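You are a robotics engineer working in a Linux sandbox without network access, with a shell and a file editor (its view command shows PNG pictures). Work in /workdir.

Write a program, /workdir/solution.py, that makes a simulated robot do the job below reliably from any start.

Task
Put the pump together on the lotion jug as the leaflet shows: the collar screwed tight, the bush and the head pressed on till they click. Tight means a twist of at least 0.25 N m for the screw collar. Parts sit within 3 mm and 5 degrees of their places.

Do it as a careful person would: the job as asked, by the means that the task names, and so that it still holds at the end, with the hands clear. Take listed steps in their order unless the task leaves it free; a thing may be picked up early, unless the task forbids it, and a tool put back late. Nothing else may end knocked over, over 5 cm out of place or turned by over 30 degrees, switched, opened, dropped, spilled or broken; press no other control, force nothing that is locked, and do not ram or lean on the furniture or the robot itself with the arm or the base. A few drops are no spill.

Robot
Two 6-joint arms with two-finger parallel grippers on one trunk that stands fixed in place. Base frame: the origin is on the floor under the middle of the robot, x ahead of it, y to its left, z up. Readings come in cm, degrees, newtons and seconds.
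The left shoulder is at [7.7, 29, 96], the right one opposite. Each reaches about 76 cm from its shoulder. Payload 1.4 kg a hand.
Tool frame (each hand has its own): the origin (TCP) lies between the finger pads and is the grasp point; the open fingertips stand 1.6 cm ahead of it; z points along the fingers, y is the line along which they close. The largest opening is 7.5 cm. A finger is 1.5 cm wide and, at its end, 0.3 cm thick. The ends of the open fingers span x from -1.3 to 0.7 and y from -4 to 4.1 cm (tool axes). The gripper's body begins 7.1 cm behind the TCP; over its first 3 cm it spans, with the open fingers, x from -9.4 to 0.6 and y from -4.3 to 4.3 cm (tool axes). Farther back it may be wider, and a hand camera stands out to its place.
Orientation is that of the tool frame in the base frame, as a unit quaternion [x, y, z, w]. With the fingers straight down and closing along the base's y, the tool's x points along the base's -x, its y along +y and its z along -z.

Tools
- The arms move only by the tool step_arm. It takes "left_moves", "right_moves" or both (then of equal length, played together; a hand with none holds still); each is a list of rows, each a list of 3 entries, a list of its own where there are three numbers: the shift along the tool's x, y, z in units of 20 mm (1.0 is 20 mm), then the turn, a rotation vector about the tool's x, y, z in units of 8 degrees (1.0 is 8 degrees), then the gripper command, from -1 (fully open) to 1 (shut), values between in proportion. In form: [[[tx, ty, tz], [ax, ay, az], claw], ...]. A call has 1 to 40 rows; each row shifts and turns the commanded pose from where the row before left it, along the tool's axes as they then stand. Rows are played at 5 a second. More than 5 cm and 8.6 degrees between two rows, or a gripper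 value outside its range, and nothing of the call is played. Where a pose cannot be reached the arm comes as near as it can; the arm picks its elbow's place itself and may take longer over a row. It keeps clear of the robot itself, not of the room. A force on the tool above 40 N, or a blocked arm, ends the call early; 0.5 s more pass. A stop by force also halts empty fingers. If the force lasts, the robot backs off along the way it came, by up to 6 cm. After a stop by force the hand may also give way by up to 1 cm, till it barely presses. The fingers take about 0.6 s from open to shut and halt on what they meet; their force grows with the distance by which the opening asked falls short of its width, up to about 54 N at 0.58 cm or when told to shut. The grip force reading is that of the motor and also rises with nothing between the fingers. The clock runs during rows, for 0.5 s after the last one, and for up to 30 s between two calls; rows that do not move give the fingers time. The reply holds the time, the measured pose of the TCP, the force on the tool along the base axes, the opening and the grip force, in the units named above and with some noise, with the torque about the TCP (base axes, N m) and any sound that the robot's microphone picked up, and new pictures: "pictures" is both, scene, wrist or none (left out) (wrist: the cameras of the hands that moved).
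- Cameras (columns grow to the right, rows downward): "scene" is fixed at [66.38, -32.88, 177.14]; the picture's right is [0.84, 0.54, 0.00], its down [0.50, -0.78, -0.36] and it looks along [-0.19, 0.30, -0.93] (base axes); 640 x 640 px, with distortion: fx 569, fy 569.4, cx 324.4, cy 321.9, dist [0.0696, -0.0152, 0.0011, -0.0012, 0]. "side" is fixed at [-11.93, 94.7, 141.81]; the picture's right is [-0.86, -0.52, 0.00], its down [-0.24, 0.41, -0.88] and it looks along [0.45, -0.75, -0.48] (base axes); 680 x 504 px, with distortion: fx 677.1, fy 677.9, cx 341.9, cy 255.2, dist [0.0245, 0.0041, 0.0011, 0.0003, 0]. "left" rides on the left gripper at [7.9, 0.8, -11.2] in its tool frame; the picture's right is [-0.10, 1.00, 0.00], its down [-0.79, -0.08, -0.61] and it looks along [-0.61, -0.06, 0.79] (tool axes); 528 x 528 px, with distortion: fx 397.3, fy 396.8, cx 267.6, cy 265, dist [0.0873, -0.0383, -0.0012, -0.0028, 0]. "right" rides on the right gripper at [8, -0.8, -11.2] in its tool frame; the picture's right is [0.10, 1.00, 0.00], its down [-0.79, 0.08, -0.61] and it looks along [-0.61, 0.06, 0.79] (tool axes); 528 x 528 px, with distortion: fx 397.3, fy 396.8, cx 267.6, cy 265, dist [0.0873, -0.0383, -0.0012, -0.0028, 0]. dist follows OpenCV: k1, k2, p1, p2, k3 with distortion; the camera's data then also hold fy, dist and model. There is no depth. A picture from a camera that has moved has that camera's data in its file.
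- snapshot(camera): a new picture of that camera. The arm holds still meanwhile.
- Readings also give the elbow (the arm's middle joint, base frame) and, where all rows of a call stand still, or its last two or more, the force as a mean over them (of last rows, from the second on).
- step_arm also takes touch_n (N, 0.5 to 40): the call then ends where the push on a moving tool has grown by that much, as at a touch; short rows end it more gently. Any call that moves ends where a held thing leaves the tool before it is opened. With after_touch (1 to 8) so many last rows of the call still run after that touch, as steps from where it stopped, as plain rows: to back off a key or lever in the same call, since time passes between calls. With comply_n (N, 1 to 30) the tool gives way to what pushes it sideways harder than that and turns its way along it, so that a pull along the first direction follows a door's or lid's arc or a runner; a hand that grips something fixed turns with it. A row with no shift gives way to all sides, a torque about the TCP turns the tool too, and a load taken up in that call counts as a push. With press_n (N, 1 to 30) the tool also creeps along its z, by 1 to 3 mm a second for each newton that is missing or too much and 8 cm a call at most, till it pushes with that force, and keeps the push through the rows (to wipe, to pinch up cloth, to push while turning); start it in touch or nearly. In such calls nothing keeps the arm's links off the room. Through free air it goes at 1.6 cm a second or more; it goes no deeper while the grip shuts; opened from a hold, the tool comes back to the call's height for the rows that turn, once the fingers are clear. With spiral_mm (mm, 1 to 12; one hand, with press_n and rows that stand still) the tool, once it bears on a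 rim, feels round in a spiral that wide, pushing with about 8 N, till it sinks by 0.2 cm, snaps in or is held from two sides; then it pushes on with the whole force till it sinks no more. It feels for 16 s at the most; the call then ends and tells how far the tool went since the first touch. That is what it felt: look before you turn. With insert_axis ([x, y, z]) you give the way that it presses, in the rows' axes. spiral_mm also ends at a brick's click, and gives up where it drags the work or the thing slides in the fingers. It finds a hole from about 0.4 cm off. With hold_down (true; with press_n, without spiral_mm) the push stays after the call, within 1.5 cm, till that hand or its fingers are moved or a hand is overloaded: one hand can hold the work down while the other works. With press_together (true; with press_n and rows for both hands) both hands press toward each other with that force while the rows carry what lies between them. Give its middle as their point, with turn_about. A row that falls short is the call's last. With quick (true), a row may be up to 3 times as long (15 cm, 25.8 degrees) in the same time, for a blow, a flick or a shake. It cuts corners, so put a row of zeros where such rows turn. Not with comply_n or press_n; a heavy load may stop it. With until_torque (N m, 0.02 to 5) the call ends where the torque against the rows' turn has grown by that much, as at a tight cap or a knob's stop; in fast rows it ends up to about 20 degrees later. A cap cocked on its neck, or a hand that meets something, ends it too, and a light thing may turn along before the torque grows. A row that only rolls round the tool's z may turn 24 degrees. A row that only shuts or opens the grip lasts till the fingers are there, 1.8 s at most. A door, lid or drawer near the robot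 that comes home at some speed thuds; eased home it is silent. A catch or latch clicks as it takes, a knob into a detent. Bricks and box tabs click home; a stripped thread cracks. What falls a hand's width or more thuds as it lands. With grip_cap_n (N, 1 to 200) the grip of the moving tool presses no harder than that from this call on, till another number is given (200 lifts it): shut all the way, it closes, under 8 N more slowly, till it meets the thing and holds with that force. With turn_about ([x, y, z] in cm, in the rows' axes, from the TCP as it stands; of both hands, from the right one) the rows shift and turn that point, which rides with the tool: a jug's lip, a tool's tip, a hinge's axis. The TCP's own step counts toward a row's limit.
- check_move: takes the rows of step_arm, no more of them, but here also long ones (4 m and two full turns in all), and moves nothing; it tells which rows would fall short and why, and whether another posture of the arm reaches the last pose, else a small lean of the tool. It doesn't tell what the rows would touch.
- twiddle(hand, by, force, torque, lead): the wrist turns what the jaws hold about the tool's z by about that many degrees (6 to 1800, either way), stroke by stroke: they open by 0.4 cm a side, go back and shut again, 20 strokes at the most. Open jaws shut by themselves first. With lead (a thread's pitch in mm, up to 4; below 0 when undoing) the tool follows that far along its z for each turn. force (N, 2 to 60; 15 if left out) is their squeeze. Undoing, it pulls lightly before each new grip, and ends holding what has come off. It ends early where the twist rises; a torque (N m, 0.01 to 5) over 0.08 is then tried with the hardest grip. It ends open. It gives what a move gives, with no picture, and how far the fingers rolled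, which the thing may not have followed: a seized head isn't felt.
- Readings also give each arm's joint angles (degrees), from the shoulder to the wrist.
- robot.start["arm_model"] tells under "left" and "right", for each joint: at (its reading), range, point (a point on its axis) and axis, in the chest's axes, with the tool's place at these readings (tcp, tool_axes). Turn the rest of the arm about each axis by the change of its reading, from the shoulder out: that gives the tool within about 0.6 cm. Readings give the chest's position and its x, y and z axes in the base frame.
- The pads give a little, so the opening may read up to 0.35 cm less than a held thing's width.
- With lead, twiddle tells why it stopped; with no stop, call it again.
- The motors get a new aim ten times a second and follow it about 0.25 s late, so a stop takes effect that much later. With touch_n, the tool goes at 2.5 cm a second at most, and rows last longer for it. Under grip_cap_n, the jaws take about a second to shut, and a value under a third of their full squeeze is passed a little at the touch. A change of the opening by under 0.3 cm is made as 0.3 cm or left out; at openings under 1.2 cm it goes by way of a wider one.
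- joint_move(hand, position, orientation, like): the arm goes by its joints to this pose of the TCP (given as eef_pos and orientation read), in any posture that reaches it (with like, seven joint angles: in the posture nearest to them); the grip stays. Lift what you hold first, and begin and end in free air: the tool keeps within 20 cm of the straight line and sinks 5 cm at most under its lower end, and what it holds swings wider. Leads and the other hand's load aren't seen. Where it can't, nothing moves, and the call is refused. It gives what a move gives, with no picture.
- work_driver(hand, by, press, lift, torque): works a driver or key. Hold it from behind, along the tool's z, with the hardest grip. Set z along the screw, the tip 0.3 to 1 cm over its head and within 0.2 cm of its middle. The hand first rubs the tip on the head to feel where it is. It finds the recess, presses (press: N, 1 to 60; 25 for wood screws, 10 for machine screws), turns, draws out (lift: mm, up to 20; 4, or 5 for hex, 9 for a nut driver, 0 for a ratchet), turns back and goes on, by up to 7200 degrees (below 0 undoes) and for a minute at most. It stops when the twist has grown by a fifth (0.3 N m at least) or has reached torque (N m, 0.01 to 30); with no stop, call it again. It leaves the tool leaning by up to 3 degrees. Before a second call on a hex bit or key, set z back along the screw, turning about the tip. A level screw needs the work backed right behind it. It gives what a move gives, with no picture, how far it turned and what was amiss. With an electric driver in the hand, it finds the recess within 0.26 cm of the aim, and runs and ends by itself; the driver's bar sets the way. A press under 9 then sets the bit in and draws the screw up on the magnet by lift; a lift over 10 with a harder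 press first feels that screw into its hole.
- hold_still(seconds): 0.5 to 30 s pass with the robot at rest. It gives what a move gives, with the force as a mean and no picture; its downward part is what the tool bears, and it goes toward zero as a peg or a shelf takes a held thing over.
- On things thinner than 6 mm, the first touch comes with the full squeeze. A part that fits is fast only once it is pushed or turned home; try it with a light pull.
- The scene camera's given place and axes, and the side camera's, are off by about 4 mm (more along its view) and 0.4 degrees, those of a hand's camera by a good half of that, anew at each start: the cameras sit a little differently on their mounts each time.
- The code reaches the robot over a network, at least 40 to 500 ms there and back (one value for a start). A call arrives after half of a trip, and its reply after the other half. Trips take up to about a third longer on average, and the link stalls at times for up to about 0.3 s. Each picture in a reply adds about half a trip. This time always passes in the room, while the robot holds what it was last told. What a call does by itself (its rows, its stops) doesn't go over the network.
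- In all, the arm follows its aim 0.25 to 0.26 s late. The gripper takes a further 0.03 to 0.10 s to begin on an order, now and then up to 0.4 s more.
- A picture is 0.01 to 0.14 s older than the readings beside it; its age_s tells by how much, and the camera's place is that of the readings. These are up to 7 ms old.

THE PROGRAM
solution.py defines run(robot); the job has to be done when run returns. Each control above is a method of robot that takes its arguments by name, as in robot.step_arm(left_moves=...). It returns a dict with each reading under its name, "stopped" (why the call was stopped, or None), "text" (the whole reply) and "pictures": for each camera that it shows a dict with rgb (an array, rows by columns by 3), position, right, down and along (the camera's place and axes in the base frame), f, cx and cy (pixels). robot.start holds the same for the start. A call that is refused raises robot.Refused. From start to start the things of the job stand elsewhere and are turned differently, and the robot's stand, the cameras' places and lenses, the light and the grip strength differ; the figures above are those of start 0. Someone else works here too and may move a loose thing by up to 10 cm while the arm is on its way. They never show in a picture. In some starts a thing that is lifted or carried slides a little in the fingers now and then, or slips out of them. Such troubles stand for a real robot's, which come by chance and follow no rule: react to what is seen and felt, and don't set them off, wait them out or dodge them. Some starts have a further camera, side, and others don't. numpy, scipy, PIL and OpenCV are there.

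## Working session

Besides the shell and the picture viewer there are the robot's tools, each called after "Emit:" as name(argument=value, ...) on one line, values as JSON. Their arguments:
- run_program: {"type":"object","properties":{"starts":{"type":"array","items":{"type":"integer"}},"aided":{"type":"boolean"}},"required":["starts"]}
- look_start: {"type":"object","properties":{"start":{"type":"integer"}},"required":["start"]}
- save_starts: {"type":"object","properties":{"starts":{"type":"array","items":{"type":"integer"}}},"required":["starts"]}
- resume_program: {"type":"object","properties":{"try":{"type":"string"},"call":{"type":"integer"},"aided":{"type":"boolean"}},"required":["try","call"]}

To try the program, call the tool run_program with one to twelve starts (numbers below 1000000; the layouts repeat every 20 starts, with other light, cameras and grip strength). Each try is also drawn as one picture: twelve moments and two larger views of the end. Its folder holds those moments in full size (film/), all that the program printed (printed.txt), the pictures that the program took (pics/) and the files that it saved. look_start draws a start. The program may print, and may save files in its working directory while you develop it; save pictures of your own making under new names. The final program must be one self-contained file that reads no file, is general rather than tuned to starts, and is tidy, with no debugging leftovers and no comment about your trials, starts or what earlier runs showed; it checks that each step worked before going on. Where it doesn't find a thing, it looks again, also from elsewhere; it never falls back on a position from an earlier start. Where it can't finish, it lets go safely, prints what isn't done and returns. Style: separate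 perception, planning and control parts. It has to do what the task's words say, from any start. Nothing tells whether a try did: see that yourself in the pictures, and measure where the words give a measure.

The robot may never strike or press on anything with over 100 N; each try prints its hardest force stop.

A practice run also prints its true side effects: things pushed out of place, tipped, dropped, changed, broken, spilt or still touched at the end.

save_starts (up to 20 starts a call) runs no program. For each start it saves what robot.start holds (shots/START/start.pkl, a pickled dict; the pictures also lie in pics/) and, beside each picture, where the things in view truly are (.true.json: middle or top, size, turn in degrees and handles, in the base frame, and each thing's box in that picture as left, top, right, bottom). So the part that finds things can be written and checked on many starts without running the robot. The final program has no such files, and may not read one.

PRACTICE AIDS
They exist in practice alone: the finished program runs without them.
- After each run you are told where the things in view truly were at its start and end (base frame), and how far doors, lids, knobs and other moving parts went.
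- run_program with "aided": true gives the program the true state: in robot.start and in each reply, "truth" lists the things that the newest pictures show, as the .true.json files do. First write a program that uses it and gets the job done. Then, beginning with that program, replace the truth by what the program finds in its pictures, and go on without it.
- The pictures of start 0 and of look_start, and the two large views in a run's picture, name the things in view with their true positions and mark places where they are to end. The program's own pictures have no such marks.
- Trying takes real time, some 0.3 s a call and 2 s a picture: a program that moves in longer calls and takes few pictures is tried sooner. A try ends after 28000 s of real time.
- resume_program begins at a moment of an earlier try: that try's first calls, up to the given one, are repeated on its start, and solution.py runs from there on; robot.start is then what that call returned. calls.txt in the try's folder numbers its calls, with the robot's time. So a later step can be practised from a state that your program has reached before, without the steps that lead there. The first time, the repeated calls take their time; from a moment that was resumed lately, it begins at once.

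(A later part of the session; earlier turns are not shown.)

```bash
cd /workdir && cat src/t_task.py
```

```text
# ======================================================================================
# The job 2: taking, carrying and fitting parts
# ======================================================================================

PECKS = ((0, 0), (0.15, 0), (-0.15, 0), (0.07, 0.13), (0.07, -0.13), (-0.08, 0.2), (-0.08, -0.2))   # along, across
PUSH_HELD, PUSH_FREE = 20, 36       # N. A part that is held is pressed less hard, since it may wrench the stem.
TIGHT = 0.48                        # N m as read, which includes the wrist's friction


def take(cell, name, transfer):
    """Brings the fingers round a loose part, looking on the way, shuts them on it and lifts it."""
    scene, arm, planned = cell.scene, cell.arms[transfer.hand], cell.scene.pose(name)

    def grasp():
        return like(name, scene.pose(name), planned) @ inv(planned) @ transfer.take.tool

    def sighted(afresh):
        view, seen = observe(cell, arm.hand)
        support = view.supports.get(name, 0)
        if afresh and support < (0.55 if shiny(name) else 0.65) and find_part(view, name, beat=support + 0.08):
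            seen[name] = True
        shift, turn = difference(name, scene.pose(name), planned)
        if seen[name] is False:
            scene.lose(name)
            raise Setback(f"the {name} is not where it was")
        if shift > 0.7 or turn > 8:
            raise Setback(f"the {name} does not lie as it seemed to")
        return bool(seen[name])

    cell.park(other(arm.hand))
    arm.go_to(backed(grasp(), APPROACH), transfer.take.opening)
    found = sighted(afresh=True)
    arm.glide(backed(grasp(), 1.8))
    if not sighted(afresh=not found) and not found:
        scene.lose(name)
        raise Setback(f"the {name} cannot be made out")
    arm.glide(grasp(), 0.2)
    sighted(afresh=False)
    if size(gap(arm.tool, grasp())[:3]) > 0.15:
        arm.glide(grasp(), 0.2)
    log("grasp error", gap(arm.tool, grasp()) * [1, 1, 1, 57, 57, 57])  #dev
    arm.shut(PARTS[name].squeeze)
    log("opening", arm.opening, transfer.hold.width)  #dev
    if not (arm.opening > 0.15 if transfer.hold.makeshift else arm.grips(transfer.hold.width)):
        raise Setback(f"the fingers did not shut on the {name}")
    scene.sounds.clear()
    scene.belief.attach(name, arm.hand)
    if transfer.hold.makeshift:
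        scene.belief.loosen(name, doubts(name, 0.3, 15))
    else:
        meant, aligned = inv(transfer.take.tool) @ planned, not (PARTS[name].wall or PARTS[name].form == "ball")
        scene.belief.loosen(name, doubts(name, 0.15, 3))
        scene.belief.constrain(arm.hand, name, lambda pose: (pose - meant)[1, 2:], (DEG if aligned else 9, 0.06))
    lift_clear(cell, arm, name)
    check_hold(cell, arm, name)


def lift_clear(cell, arm, name):
    """Lifts a held part off the table, or off the jug and all that is on it."""
    scene = cell.scene
    if scene.off_axis(name) < 4:
        rise = clear_height(scene, name) - height_over_seat(scene, name)
    else:
        rise = TABLE + 3.3 - lowest(name, scene.pose(name))
    if rise > 0.3:
        arm.glide(lifted(arm.tool, rise))


def check_hold(cell, arm, name, strict=True):
    """Sees how the part lies in the fingers now. Gives what the picture shows to be there."""
    scene = cell.scene
    scene.belief.loosen(name, scene.slack(name) / 100 + doubts(name, 0.02, 0.3))
    view, seen = observe(cell, arm.hand)
    if not seen[name]:
        scene.belief.loosen(name, 2 * scene.slack(name))
        seen[name] = view.measure(name)
    if not arm.holding() or strict and seen[name] is False:
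        raise Setback(f"the {name} is not in the fingers as it was")
    return seen


def tool_for(scene, name, pose, near):
    """The pose of the tool, close to the one given, that brings the part that it holds to a pose."""
    held = scene.belief.poses[name]
    return like(name, pose, near @ held) @ inv(held)


def set_down(cell, name, transfer):
    """Lays a held part on the table."""
    scene, arm, pose = cell.scene, cell.arms[transfer.hand], lifted(transfer.target.pose, transfer.leave.height)
    cell.park(other(arm.hand))
    arm.go_to(tool_for(scene, name, lifted(pose, 3.0), transfer.leave.tool))
    check_hold(cell, arm, name, strict=False)
    arm.glide(tool_for(scene, name, lifted(pose, 1.0), arm.tool), 0.3)
    check_hold(cell, arm, name, strict=False)
    arm.lower(tool_for(scene, name, lifted(pose, 0.05), arm.tool))
    arm.open(transfer.leave.opening)
    scene.belief.attach(name, None)
    scene.belief.loosen(name, doubts(name, 0.25 + transfer.leave.height, 4))
    arm.back_off()
    observe(cell, arm.hand)


def look_from_both(cell, arm, name):
    """Sees with both hands' cameras how a held part stands over the jug."""
    sights = check_hold(cell, arm, name), observe(cell, other(arm.hand))[1]
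    for things in (("jug", PARTS[name].onto), (name,)):
        if not any(seen[thing] for seen in sights for thing in things):
            raise Setback(f"the {things[0]} cannot be made out")


def line_up(cell, arm, name, height):
    """Comes down to a height over the seat, again and again, until both cameras see the part on the axis."""
    scene, bias = cell.scene, np.zeros(3)
    for attempt in range(5):
        for extra, pace in ((1.0, 0.3), (0.0, 0.2)):
            arm.glide(frame(bias) @ tool_for(scene, name, entry_pose(scene, name, height + extra), arm.tool), pace)
        look_from_both(cell, arm, name)
        off, turn = miss(scene, name), difference(name, scene.pose(name), entry_pose(scene, name, height))[1]
        log("miss", off, "turn", turn, "height", height_over_seat(scene, name) - height)  #dev
        if size(off) < PARTS[name].play * (1 + 0.25 * attempt) and turn < 2 + 0.5 * attempt:
            return
        bias += 0.5 * np.clip(off, -0.2, 0.2) * (attempt > 0)
    raise Setback(f"the {name} does not line up")


def bring_down(cell, arm, name, height):
    """Lowers a part that is lined up. Where it lands on the rim, it is tried again a little to this side or that."""
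    scene, part, start = cell.scene, PARTS[name], arm.tool
    outward, probe = spin(heading(start[:3, 3] - arm.model.chain.base)), max(height, part.safe - 0.7)

    def at(level):
        shift = apply(outward, [part.aim + np.sign(part.aim) * along, across, 0])
        return frame(shift) @ tool_for(scene, name, entry_pose(scene, name, level), start)

    def has_entered(leeway):
        return height_over_seat(scene, name) < part.safe + leeway and size(miss(scene, name)) < 0.55

    for attempt, (along, across) in enumerate(PECKS):
        if attempt:
            arm.glide(at(part.meets + 1.2), 0.3)
            scene.jolt()
            look_from_both(cell, arm, name)
            arm.glide(at(part.meets + 0.7), 0.2)
        arm.lower(at(probe))
        log("down", attempt, miss(scene, name), height_over_seat(scene, name), "probe", probe, "lean", tilt(scene.pose(part.onto)) / DEG)  #dev
        if has_entered(0):
            break
    if has_entered(0) and name == "bush":       # it stands the piston upright as it goes down
        enter_seated(scene, part.onto)
        arm.lower(at(probe - 0.2))
    if has_entered(0) and probe > height + 0.1:
        arm.lower(at(height))
    scene.jolt()
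    check_hold(cell, arm, name)
    log("down at", height_over_seat(scene, name), "for", height)  #dev
    if not has_entered(0.1):
        raise Setback(f"the {name} met something on its way down")


def put_on(cell, name, transfer):
    """Carries a held part over the jug, lines it up, lowers it and lets go."""
    scene, arm, part, leave = cell.scene, cell.arms[transfer.hand], PARTS[name], transfer.leave
    last = part.meets + 0.55 if part.safe else leave.height
    high = tool_for(scene, name, entry_pose(scene, name, max(clear_height(scene, name), last + 1.3)), leave.tool)
    low = tool_for(scene, name, lifted(seat_pose(scene, name), leave.height), leave.tool)
    take_stations(cell, arm.hand, [high, low, backed(low, APPROACH)], mouth(scene, name))
    scene.belief.loosen(name, scene.slack(name) / 12)
    check_hold(cell, arm, name)
    observe(cell, other(arm.hand))
    line_up(cell, arm, name, last)
    if part.safe:
        bring_down(cell, arm, name, max(leave.height, part.waits - 0.15))
    if leave.height < part.waits:
        if bush_has_popped(scene):
            raise Setback("the bush has popped out of its catch")
        arm.shut(FIRMEST)
        arm.press_till_click(name, scene.pose(name)[:3, 3], height_over_seat(scene, name), PUSH_HELD)
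    let_go(cell, arm, name, leave.opening)


def let_go(cell, arm, name, opening):
    """Opens the fingers over the jug, draws them back, and sees where the part has come to rest."""
    scene = cell.scene
    height = height_over_seat(scene, name)
    arm.open(opening)
    scene.lose(name)
    scene.jolt()
    arm.back_off()
    views = [observe(cell, hand)[0] for hand in HANDS]
    if not see_on_jug(scene, views, name, height, yaws=[0]):
        if name in scene.latched or PARTS[name].sunk and "thud" not in scene.sounds:
            enter_seated(scene, name)


def check_rest(scene, name):
    """Sees to it that a part on the jug rests as it should; if not, it counts as loose again."""
    part, height = PARTS[name], height_over_seat(scene, name)
    turn = difference(name, scene.pose(name), seat_pose(scene, name))[1]
    log("rests", name, "height", height, "miss", miss(scene, name), "turn", turn)  #dev
    if part.form != "ball" and (height > part.waits + 0.45 or size(miss(scene, name)) > 0.45
                                or turn > (2.5 if part.form == "keyed" else 8)):
        scene.belief.attach(name, None)
        raise Setback(f"the {name} does not sit right")


def reach_for(scene, name, *arguments):
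    hand, turn = plan_reach(scene, name, *arguments)
    if hand is None:
        raise Impasse(f"neither hand can get at the {name}")
    return hand, turn


def press_home(cell, name):
    """Presses a part down with the fingertips until it clicks. The bush is pressed through the clip, if that is on."""
    scene, spot, opening = cell.scene, np.array([0.6, 0, FINGERTIP]), PARTS[name].pressed_at
    upper = "clip" if name == "bush" and "clip" in scene.assembly() else name

    def top():
        return top_of(scene, upper)

    def over(height):
        return frame(top() + height * UP, turn) @ frame(-spot)

    wide = opening and opening + 1.2
    hand, turn = reach_for(scene, upper, top(), spot, wide)
    arm = cell.arms[hand]
    take_stations(cell, hand, [backed(over(0.4), APPROACH), over(0)], top(), wide)
    for back, pace in ((1.2, 0.5), (0.0, 0.2)):
        observe(cell, hand)
        arm.glide(backed(over(0.4), back), pace)
    for each in HANDS:
        observe(cell, each)
    log("press error", gap(arm.tool, over(0.4))[:3])  #dev
    if size(gap(arm.tool, over(0.4))[:2]) > 0.12:
        arm.glide(over(0.3), 0.2)
    arm.open(opening)
    start = arm.tool
    arm.press_till_click(name, top(), apply(start, spot)[2] - top()[2] + PARTS[name].waits, PUSH_FREE)
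    arm.glide(lifted(start, 0.5), 0.3)
    arm.open(wide)
    scene.jolt()
    scene.belief.loosen(name, doubts(name, (0, 0, PARTS[name].waits), 1.5))
    arm.back_off()
    for each in HANDS:
        observe(cell, each)
    log("pressed", scene.sounds, height_over_seat(scene, name))  #dev
    if name not in scene.latched:
        raise Setback(f"the {name} has not clicked")


def screw_tight(cell, name):
    """Screws the collar down stroke by stroke, and then pulls it tight."""
    scene, spot, stroke, width = cell.scene, np.array([0, 0, 0.6]), 80 * DEG, PARTS[name].grips[0][1]

    def middle():
        return scene.pose(name)[:3, 3]

    def grip():
        return frame(middle() + 0.3 * UP, turn) @ frame(-spot)

    def turned(tool, angle):
        return frame(middle()) @ spin(angle) @ frame(-middle()) @ tool

    def arc(angle, drop=0.0):
        shares = np.linspace(0, 1, int(abs(angle) / (3 * DEG)) + 2)[1:]
        return [lifted(turned(arm.tool, angle * share), -drop * share) for share in shares]

    def holds_fast():
        return any(arm.twist(arc(-degrees * DEG)) > TIGHT for degrees in np.arange(1.5, 8, 0.75))

    hand, turn = reach_for(scene, name, middle() - 0.4 * UP, spot, width + 1.6, stroke)
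    arm, jams = cell.arms[hand], 0
    swept = [turned(grip(), -stroke * share) for share in (0, 0.5, 1)]
    take_stations(cell, hand, [backed(grip(), APPROACH), *swept], middle(), width + 1.6)
    observe(cell, hand)
    for _ in range(20):
        arm.glide(grip(), 0.3)
        for each in HANDS:
            observe(cell, each)
        height = height_over_seat(scene, name)
        if size(gap(arm.tool, grip())[:3]) > 0.15:
            arm.glide(grip(), 0.2)
        arm.shut(FIRMEST)
        if not arm.grips(width):
            raise Setback(f"the fingers did not shut on the {name}")
        stopped = arm.trace(arc(-stroke, 0.16), until_torque=0.3)["stopped"]
        log("stroke", height, bool(stopped), "tilt", tilt(scene.pose(name)) / DEG)  #dev
        tight = stopped and height < 0.3 and holds_fast()
        if stopped and height >= 0.3:
            jams += 1
            arm.trace(arc(turn_onto(UP, arm.tool[:3, 1], turn[:, 1]) + 20 * DEG * (jams > 1)), until_torque=0.6)
        if stopped:
            arm.relax()
        arm.open(width + 1.6)
        scene.jolt()
        scene.belief.loosen(name, doubts(name, 0.08, 0.5))
        if tight or jams > 3:
            break
        arm.follow(arm.waypoints(arc(turn_onto(UP, arm.tool[:3, 1], turn[:, 1]))))
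    arm.back_off(APPROACH + 1)
    if not tight:
        raise Setback(f"the {name} does not come tight")


# ======================================================================================
# The job 3: the steps in their order, and what to do when one fails
# ======================================================================================

def recover(cell):
    """After a setback: notes what has left the fingers, and draws the hands back from what they were at."""
    scene = cell.scene
    for arm in cell.arms.values():
        with suppress(Setback):
            arm.relax()
            name = scene.held_by(arm.hand)
            if name and arm.holding() and name not in scene.latched:
                lift_clear(cell, arm, name)
                continue
            if name:
                scene.lose(name)
            if arm.claw == 1.0:
                arm.open(min(arm.opening + 1.2, WIDEST))
            if Room(scene, arm.hand).clearance(arm.tool, arm.opening) < 2.0 or name:
                arm.back_off()


def finish(cell, name):
    """Makes fast a part that rests on the jug. One that has clicked is never pulled off again."""
    if name not in cell.scene.latched:
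        check_rest(cell.scene, name)
        if PARTS[name].pressed_at is not None:
            press_home(cell, name)
        elif name == "collar":
            screw_tight(cell, name)


def move_part(cell, name, transfer):
    """Carries out the next piece of a transfer, and remembers where it went wrong if it does."""
    log(name, describe(transfer))  #dev
    if transfer.hand is None:
        raise Impasse(f"there is no way to handle the {name} as it lies")
    loose = cell.scene.is_loose(name)
    try:
        (take if loose else put_on if isinstance(transfer.target, OnJug) else set_down)(cell, name, transfer)
    except Setback:
        cell.scene.mishaps.append((transfer.hand, (transfer.take if loose else transfer.leave).tool))
        raise


def bush_has_popped(scene):
    return "bush" in scene.assembly() and "bush" not in scene.latched


def mend_catch(cell, name):
    """Takes a step toward pressing the bush home again, for which the hands have to be empty."""
    scene = cell.scene
    if "head" in scene.assembly():      # lifting it off would draw the piston out with it
        raise Impasse("the bush has popped out of its catch under the head")
    if scene.belief.parents[name] in HANDS:
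        move_part(cell, name, plan_move(scene, name, direct=False))
    else:
        press_home(cell, "bush")


def fit_part(cell, name):
    """Takes a part from wherever it is to its place, one step at a time."""
    scene, patience, relays = cell.scene, 3, 0
    scene.mishaps.clear()
    for _ in range(30):
        try:
            if not scene.knows(name):
                search(cell, name)
            elif name != "bush" and bush_has_popped(scene):
                mend_catch(cell, name)
            elif name in scene.assembly():
                finish(cell, name)
                if not bush_has_popped(scene):
                    return
            else:
                loose = scene.is_loose(name)
                transfer = plan_move(scene, name, loose or patience > 0 or PARTS[name].form == "ball", relays)
                patience = 3 * bool(transfer.hand and not transfer.hold.makeshift) if loose else patience - 1
                move_part(cell, name, transfer)
                relays += scene.is_loose(name)
        except Setback as setback:
            print(f"{name}: {setback}")
            log("SETBACK", name, setback)  #dev
            recover(cell)
    raise Impasse(f"the {name} would not go into place")


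def stand_down(cell):
    """Lays down what is held, and takes both hands away."""
    recover(cell)
    for hand in HANDS:
        with suppress(Setback):
            if name := cell.scene.held_by(hand):
                transfer = plan_move(cell.scene, name, direct=False)
                if transfer.hand:
                    set_down(cell, name, transfer)
    for hand in HANDS:
        with suppress(Setback):
            cell.park(hand)


def run(robot):
    cell, left_to_do = Cell(robot), list(PARTS)
    try:
        survey(cell)
        for name in PARTS:
            fit_part(cell, name)
            left_to_do.remove(name)
    except Exception as trouble:        # whatever it is, the hands have to end empty and clear
        print(f"Giving up: {trouble}.")
    stand_down(cell)
    print("Not fitted: " + ", ".join(left_to_do) if left_to_do else "The pump is together.")
```

```bash
cd /workdir && cat src/_head.py src/b_parts.py src/p_control.py
```

```text
"""Puts the pump together on the lotion jug, in the order that the leaflet shows.

Geometry    models of the parts, the furniture and the arms
Perception  fits those models to pictures; one filter holds all poses, and the errors of arms and cameras
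Planning    chooses grasps, places to regrasp, viewpoints and routes
Control     turns joint paths into rows, and works the grippers
The job     takes each part to its seat, checks it there, and takes a failed step up afresh
"""

from contextlib import suppress
from dataclasses import dataclass
from functools import cache, cached_property
from itertools import product

import cv2
import numpy as np
from scipy.spatial import ConvexHull
from scipy.spatial.transform import Rotation
# ======================================================================================
# Geometry: the pump's parts, the things around them, and the hand
# ======================================================================================

TABLE = 74.0
BOARD_THICKNESS = 0.8
NECK_HEIGHT = 12.6


def tube(inner, outer, height, x=0.0, y=0.0):
    return Lathe([(inner, 0), (outer, 0), (outer, height), (inner, height)], frame([x, y, 0]))


def rounded_square(half, corner, z):
    t = np.linspace(0, np.pi / 2, 7)
    arc = half - corner + corner * np.column_stack([np.cos(t), np.sin(t)])
    return [(sx * x, sy * y, z) for x, y in arc for sx in (1, -1) for sy in (1, -1)]


def board(*fixtures):
    return Shape([box((-12.75, 12.75), (-12.75, 12.75), (-BOARD_THICKNESS, 0)), *fixtures], 0.2, 1.0)


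BOARDS = ("left board", "right board")
RAILS = (-7.0, -7.0, 0.8)       # the spot on the left board where two rails hold the gasket up for the fingers
FURNITURE = {
    "holder": Shape([box((-7.48, 7.48), (-7.48, 7.48), (0, 3))], 0.2, 1.0),
    "left board": board(tube(0.53, 1.05, 3.4, 6, -6), tube(1.4, 1.88, 0.47, 6, 5), tube(0, 0.79, 1.1, -4, 8),
                        tube(0.39, 0.7, 0.6, -8, 1), box((-9.2, -4.8), (-8.56, -8.04), (0, 0.8)),
                        box((-9.2, -4.8), (-5.96, -5.44), (0, 0.8))),
    "right board": board(tube(0, 0.84, 1.1, 7, -5.5), tube(0.32, 0.64, 0.6, -8, -0.5)),
    "leaflet": Shape([Hull([(x, y, z) for x, z in ((-9.65, 0), (9.65, 0), (3.8, 26.5)) for y in (-21, 21)])], 0.4, 3.0),
    "jug": Shape([Lathe([(1.73, -2.5), (2.13, -2.5), (2.13, -2.29), (2.6, -2.29), (2.6, -1.93), (2.13, -1.93),
                         (2.13, 0), (1.73, 0)]),
                  Hull(rounded_square(5.18, 2.25, -11.5) + rounded_square(5.18, 2.25, -4.0)
                       + rounded_square(5.06, 2.25, -3.1) + rounded_square(2.8, 2.7, -2.4))], 0.12, 0.6),
}


# Ranges of tint: the logarithms of red over green, of blue over green, and of brightness.
PAINTS = {
    "red": ((0.3, 1.3), (-0.28, 0.05), (-1.6, 0.3)),
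    "orange": ((0.2, 1.0), (-1.5, -0.3), (-1.8, 0.4)),
    "blue": ((-0.9, -0.08), (0.22, 1.1), (-2.2, 0.2)),
    "teal": ((-1.3, -0.3), (-0.16, 0.12), (-2.0, 0.2)),
    "white": ((-0.03, 0.08), (-0.09, 0.04), (-0.5, 1.0)),
    "grey": ((-0.035, 0.06), (-0.06, 0.04), (-1.1, 0.25)),
    "steel": ((-0.045, 0.1), (-0.12, 0.03), (-1.2, 0.8)),
    "black": ((-0.05, 0.08), (-0.07, 0.05), (-3.0, -0.65)),
}
TABLE_COLOUR, BOARD_COLOUR = np.array([0.86, 1.0, 0.91]), np.array([0.61, 0.68, 0.73])
UPRIGHT, UPSIDE_DOWN, LYING = (0, 0, -1), (0, 0, 1), (1, 0, 0)
FLIP = spin(np.pi, (1, 0, 0))


@dataclass(frozen=True)
class Part:
    """A part in its own frame: z is up once it is fitted, and x is its front, if it has one."""
    shape: Shape
    paint: str
    rests: tuple                # the directions that can point down while it lies loose
    onto: str                   # the thing that centres it
    seat: float                 # height of its origin above the jug's rim, once fitted
    meets: float                # height above its seat at which it meets what is fitted already
    let_go: tuple               # heights above its seat at which the fingers may let go, the best first
    grips: tuple                # (height, width) where the pads may take it, the best first
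    safe: float = None          # height above its seat from which it can only slide home, where it has to be lowered
    form: str = "round"         # "round", "ball", or "keyed" where its front has to face the label
    reversible: bool = False    # either end may be up
    squeeze: float = 30.0       # N
    waits: float = 0.0          # height above its seat at which it rests until it is pressed or screwed home
    wall: float = 0.0           # where it is to be taken by its wall: how far that is from its axis
    play: float = 0.09          # how far off the axis it may come down
    aim: float = -0.03          # how far outward it is aimed: an arm that meets something gives way outward
    pressed_at: float = None    # where it is to be pressed home: the opening between the fingertips that press
    flange: tuple = ()          # (height, radius down to which the fingertips may reach, thickness)
    sunk: bool = False          # it is out of sight once fitted
    sway: float = 180.0         # how far round from its front or back the fingers are safe to come, in degrees


PARTS = {
    "gasket": Part(
        Shape([Lathe([(1.69, -0.15), (2.2, -0.15), (2.2, 0.15), (1.69, 0.15)])], 0.08, 0.2),
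        paint="red", rests=(UPRIGHT,), reversible=True,
        onto="jug", seat=0.15, meets=0.0, let_go=(0.4, 0.55, 0.7), play=0.13,
        grips=((0.0, 0.6),), squeeze=12.0, wall=1.9),
    "barrel": Part(
        Shape([Lathe([(0, -6.06), (0.43, -6.06), (0.545, -5.945), (0.545, -2.09), (1.595, -1.145), (1.595, 4.785),
                      (2.225, 4.785), (2.225, 5.035), (1.595, 5.035), (1.595, 6.06), (1.44, 6.06), (1.337, 5.955),
                      (1.337, -0.9), (0, -2.0)])]),
        paint="white", rests=((1, 0, -0.1), UPRIGHT, UPSIDE_DOWN),
        onto="jug", seat=-4.45, meets=6.05, safe=5.6, let_go=(2.8, 3.4, 4.0, 4.6), play=0.12, aim=-0.13,
        grips=((3.2, 3.2), (2.0, 3.2), (0.5, 3.2), (-4.0, 1.08)), flange=(4.9, 1.77, 0.3)),
    "steel ball": Part(
        Shape([sphere(0.7)], 0.06, 0.15),
        paint="steel", rests=(UPRIGHT,), form="ball",
        onto="barrel", seat=-5.4, meets=7.0, let_go=(7.9, 8.2), play=0.2, sunk=True,
        grips=((0.0, 1.4),), squeeze=12.0),
    "spring": Part(
        Shape([Coil(1.18, 4.32, 0.16, 8.93, 0.75)]),
        paint="steel", rests=(UPRIGHT, LYING), reversible=True,
        onto="barrel", seat=-3.2, meets=7.05, safe=6.3, let_go=(4.8, 5.3, 5.8), play=0.11, sunk=True,
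        grips=((1.2, 2.5),), squeeze=12.0),
    "piston": Part(
        Shape([Lathe([(0, -3.505), (1.11, -3.505), (1.29, -3.325), (1.29, -2.38), (1.18, -2.27), (0.89, -2.27),
                      (0.89, 3.505), (0.62, 3.505), (0.62, 1.5), (0, 1.5)])]),
        paint="grey", rests=(UPRIGHT, (1, 0, 0.07), UPSIDE_DOWN),
        onto="barrel", seat=2.5, meets=2.6, safe=1.8, let_go=(0.2, 0.7),
        grips=((1.6, 1.8), (0.4, 1.8))),
    "bush": Part(
        Shape([Lathe([(0.948, -0.905), (1.213, -0.905), (1.288, -0.83), (1.288, -0.078), (1.587, -0.078),
                      (1.587, 0.805), (1.487, 0.905), (0.948, 0.905)])], 0.08, 0.2),
        paint="teal", rests=(UPRIGHT, UPSIDE_DOWN, (1, 0, -0.39), LYING),
        onto="piston", seat=1.67, meets=5.3, safe=4.3, let_go=(0.7, 1.2, 2.0), waits=0.17, pressed_at=2.15,
        grips=((0.42, 3.2),)),
    "collar": Part(
        Shape([Lathe([(2.3, -1.13), (2.7, -1.13), (2.7, 1.005), (2.575, 1.13), (1.665, 1.13), (1.665, 0.86),
                      (2.3, 0.86)])]),
        paint="black", rests=(UPRIGHT, UPSIDE_DOWN, LYING),
        onto="barrel", seat=-0.25, meets=2.0, safe=1.5, let_go=(1.0,), play=0.11, waits=0.95,
        grips=((0.1, 5.4),)),
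    "blue ball": Part(
        Shape([sphere(0.6)], 0.06, 0.15),
        paint="blue", rests=(UPRIGHT,), form="ball",
        onto="piston", seat=5.2, meets=0.8, let_go=(1.4, 1.55, 1.7), play=0.13,
        grips=((0.0, 1.2),), squeeze=12.0),
    "clip": Part(
        Shape([Lathe([(0.965, -0.96), (1.276, -0.96), (1.276, 0.96), (0.965, 0.96)], slot=0.814),
               box((-2.36, -1.1), (-0.137, 0.137), (-0.92, 0.92))], 0.08, 0.2),
        paint="orange", rests=(UPRIGHT, (-0.49, 0.87, 0), (-0.49, -0.87, 0), (1, 0, 0)), form="keyed",
        onto="piston", seat=3.55, meets=3.45, safe=2.5, let_go=(0.15, 0.6), aim=0.03,
        grips=((0.2, 2.56),), sway=30.0),
    "head": Part(
        Shape([Lathe([(0.93, -1.4), (1.285, -1.4), (1.285, 0.285), (1.885, 0.285), (1.885, 1.175), (1.79, 1.26),
                      (1.6, 1.346), (1.32, 1.43), (0.94, 1.505), (0.47, 1.558), (0, 1.575), (0, 0.1), (0.93, 0.1)]),
               rod(0.437, (1.5, 0, 0.81), (4.66, 0, 0.685)), rod(0.437, (4.553, 0, 0.747), (5.205, 0, -0.29))]),
        paint="black", rests=(UPRIGHT, (0.07, 0, 1), (0.23, 0.91, -0.35), (0.23, -0.91, -0.35)), form="keyed",
        onto="piston", seat=6.07, meets=1.35, safe=1.15, let_go=(0.0,), waits=0.6, pressed_at=0.0,
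        grips=((0.75, 3.76), (-0.65, 2.56))),
}
PISTON_FOOT = (0, 0, -2.9)      # the point about which the piston can lean, until the bush is on
SHAPES = {**FURNITURE, **{name: part.shape for name, part in PARTS.items()}}
PAINTED = {"leaflet": "white", **{name: part.paint for name, part in PARTS.items()}}


def finger(side, length):
    """One finger in the tool's frame, with its pad in the plane y = 0."""
    tip = [*product((0.67, -0.41), (0, 0.27), [length]), (-1.55, 0.01, 0.3)]
    middle = [(0.67, 0.03, -1), (0.57, 0.77, -1), (-2.5, 0.03, -1), (-1.9, 0.6, -1)]
    root = [(0.67, 0.33, -6.1), (0.7, 2.32, -5.1), (0.7, 2.32, -6.1), (-6.8, 0.33, -6.1), (-4.5, 2.2, -6.1)]
    return Shape([Hull(np.array(points) * [1, side, 1]) for points in (tip + middle, middle + root)], 0.1, 0.35)


SIDES = (1, -1)
WIDEST, FINGERTIP = 7.5, 1.6
FINGERS = [finger(side, FINGERTIP - 0.14) for side in SIDES]      # as they show: the very tips are rounded off
PALM = Shape([box((-9.5, 0.75), (-5.6, 5.6), (-10.0, -6.6)), box((-9.5, -3.5), (-5.6, 5.6), (-6.7, -4.8)),
              rod(3.6, (-4.4, 0, -10), (-4.4, 0, -23))], 1.0, 1.5)
CAMERA_BODY = Shape([box((-1.6, 1.6), (-1.6, 1.6), (-3.4, -0.1))], 1.0, 1.0)
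LIMB = Shape([rod(4.2, (0, 0, -2), (0, 0, 28))], 2.0, 3.0)
# ======================================================================================
# Control: moving an arm and working its gripper
# ======================================================================================

PARKS = ((28, 45, 100), (12, 58, 104))      # places for the left hand; the right hand's are opposite
FIRMEST = 54.0                              # N of grip


class Setback(Exception):
    """A move or a check has failed, and the step has to be taken up afresh."""


class Impasse(Exception):
    """The job cannot go on."""


class Arm:
    """One arm. Its rows lead each joint by as much as friction holds that joint back."""

    DEAD_BAND = np.array([0.16, 0.25, 0.22, 0.45, 0.42, 0.56]) * DEG
    STIFFNESS = np.array([270, 270, 310, 12.7, 12.7, 9.0])      # N m per radian

    def __init__(self, robot, scene, hand):
        self.robot, self.scene, self.hand, self.model = robot, scene, hand, scene.arms[hand]
        self.aim, self.claw, self.gripped = self.model.q, -1.0, 0.0

    @property
    def tool(self):
        return self.scene.pose(self.hand)

    @property
    def opening(self):
        return self.scene.openings[self.hand]

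    def still(self, count):
        return [[[0.0] * 3, [0.0] * 3, self.claw]] * count

    def play(self, rows, blocked=False, **options):
        for first in range(0, len(rows), 40):
            moves = {self.hand + "_moves": rows[first:first + 40]}
            try:
                reply = self.robot.step_arm(**moves, pictures="none", **options)
            except self.robot.Refused as refusal:
                raise Setback(f"a move was refused: {refusal}") from refusal
            self.scene.note(reply)
            if "hand out of reach" in reply["text"] and not blocked:
                self.aim = self.model.q
                raise Setback("the arm has fallen short of a pose")
            if reply["stopped"]:
                break
        if reply["stopped"]:
            self.aim = self.model.q
        return reply

    def rows_to(self, aim):
        """Rows that take the aim of the joints straight to a new one."""
        chain, rows = self.model.chain, []
        whole = gap(chain.pose(self.aim), chain.pose(aim))
        count = max(size(whole[:3]) / 3.5, size(whole[3:]) / (7 * DEG))
        for following in np.linspace(self.aim, aim, int(count) + 2)[1:]:
            change, self.aim = inv(chain.pose(self.aim)) @ chain.pose(following), following
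            rows.append([(change[:3, 3] / 2).tolist(), (rot_vector(change) / (8 * DEG)).tolist(), self.claw])
        return rows

    def rows(self, waypoints):
        """Rows that take the joints through the waypoints."""
        chain, q, rows = self.model.chain, self.model.q, []
        lead = self.aim - q
        for waypoint in waypoints:
            step = np.abs(chain.jacobian(q) * (waypoint - q))
            whole = gap(chain.pose(q), chain.pose(waypoint))
            count = max(size(whole[:3]) / 2.5, size(whole[3:]) / (5 * DEG), step[3:].max() / (4 * DEG))
            for following in np.linspace(q, waypoint, int(count) + 2)[1:]:
                pull = np.minimum(1, np.abs(following - q) / (0.25 * self.DEAD_BAND))
                lead = lead + pull * (np.sign(following - q) * self.DEAD_BAND - lead)
                rows += self.rows_to(following + lead)
                q = following
        return rows

    def waypoints(self, poses):
        q, room = self.model.solve(np.array([self.tool, *poses]))
        if room[1:].min() < min(room[0], 0) - 2 * DEG:
            raise Setback("a pose is out of reach")
        return q[1:] - q[0] + self.model.q

    def line(self, goal, pace):
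        """Poses along a straight line to the goal, a pace apart."""
        step = gap(self.tool, goal)
        count = int(max(size(step[:3]), 15 * size(step[3:])) / pace) + 1
        return [nudge(self.tool, step * (k + 1) / count) for k in range(count)]

    def trace(self, poses, **options):
        """Moves through the poses, where meeting something is to be expected."""
        return self.play(self.rows(self.waypoints(poses)) + self.still(2), **options)

    def follow(self, waypoints):
        reply = self.play(self.rows(waypoints) + self.still(2))
        if reply["stopped"]:
            raise Setback(reply["stopped"])
        lead = self.aim - self.model.q - 0.3 * (waypoints[-1] - self.model.q)
        self.aim = self.model.q + np.clip(lead, -1.4 * self.DEAD_BAND, 1.4 * self.DEAD_BAND)

    def glide(self, goal, pace=0.5):
        self.follow(self.waypoints(self.line(goal, pace)))

    def back_off(self, distance=APPROACH):
        """Draws the hand back along its fingers, as far as the arm can."""
        poses = np.array([self.tool, *self.line(backed(self.tool, distance), 0.5)])
        room = self.model.solve(poses)[1]
        poses = poses[np.cumsum(room < min(room[0], 0) - DEG) == 0]
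        self.follow(self.waypoints(poses))

    def lower(self, goal):
        """Goes slowly down toward the goal. Tells whether a touch has stopped it."""
        return bool(self.trace(self.line(goal, 0.2), touch_n=10)["stopped"])

    def withdraw(self):
        """Backs off until the empty fingers, open or shut, are clear of everything."""
        room = Room(self.scene, self.hand)
        for _ in range(0 if self.scene.held_by(self.hand) else 3):
            if min(room.clearance(self.tool, width) for width in (0, self.opening)) < 1.5:
                self.back_off(3.0)

    def press_till_click(self, name, point, travel, most):
        """Goes down by the travel and presses on a point, harder each time up to a force, and then takes the push off.

        Each joint is aimed as far past its place as the push bends it, so that the push is straight down.
        """
        reply = self.trace(self.line(lifted(self.tool, -travel), 0.2))
        home, (_, points, axes) = self.aim, self.model.chain.links(self.model.q)
        give = np.sum(np.cross(point - points, -UP) * axes, 1) / 100 / self.STIFFNESS
        for force in range(6, most, 4):
            if name in self.scene.latched or reply["stopped"] or reply[self.hand + "_force"][2] > most:
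                break
            reply = self.play(self.rows_to(home + force * give) + self.still(2))
        self.play(self.rows_to(home) + self.still(2))

    def twist(self, poses):
        """Strives for the poses from where the tool is. Gives the torque about the upright that resists."""
        torque = self.trace(poses, blocked=True)[self.hand + "_ft_torque"][2]
        log("twist", torque)  #dev
        return torque

    def relax(self):
        """Stops striving for a pose that the arm is kept from."""
        self.play(self.rows_to(self.model.q) + self.still(2), blocked=True)

    def travel(self, goal):
        """Goes to these joint angles by a free route."""
        if np.abs(goal - self.model.q).max() > 1.5 * DEG:
            self.withdraw()
            self.follow(plan_route(self.scene, self.hand, goal))

    def go_to(self, tool, opening=None):
        q, room = self.model.solve(tool)
        if room < -2 * DEG:
            raise Setback("a pose is out of reach")
        if opening is not None:
            self.withdraw()
            self.open(opening)
        self.travel(q)

    def open(self, opening=WIDEST):
        self.claw = float(np.clip(1 - 2 * opening / WIDEST, -1, 1))
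        self.play(self.still(3))

    def shut(self, squeeze):
        self.claw = 1.0
        self.play(self.still(6), grip_cap_n=squeeze)
        self.gripped = self.opening

    def grips(self, width):
        return max(width - 0.5, 0.4 * width) < self.opening < width + 0.3

    def holding(self):
        return self.opening > max(self.gripped - 0.6, 0.45 * self.gripped)


class Cell:
    """The robot with its arms and cameras, and the scene as it knows it."""

    def __init__(self, robot):
        self.robot, self.scene = robot, Scene(robot.start)
        self.arms = {hand: Arm(robot, self.scene, hand) for hand in HANDS}

    def look(self, source):
        return View(self.scene, source, self.robot.snapshot(camera=source)["pictures"][source])

    def park(self, hand, spot=PARKS[0]):
        arm = self.arms[hand]
        spot = np.multiply(spot, [1, SIDES[HANDS.index(hand)], 1])
        if size(arm.tool[:3, 3] - spot) > 3:
            arm.go_to(frame(spot) @ pointing(0.45 * heading(spot - arm.model.chain.base), 10 * DEG))
```

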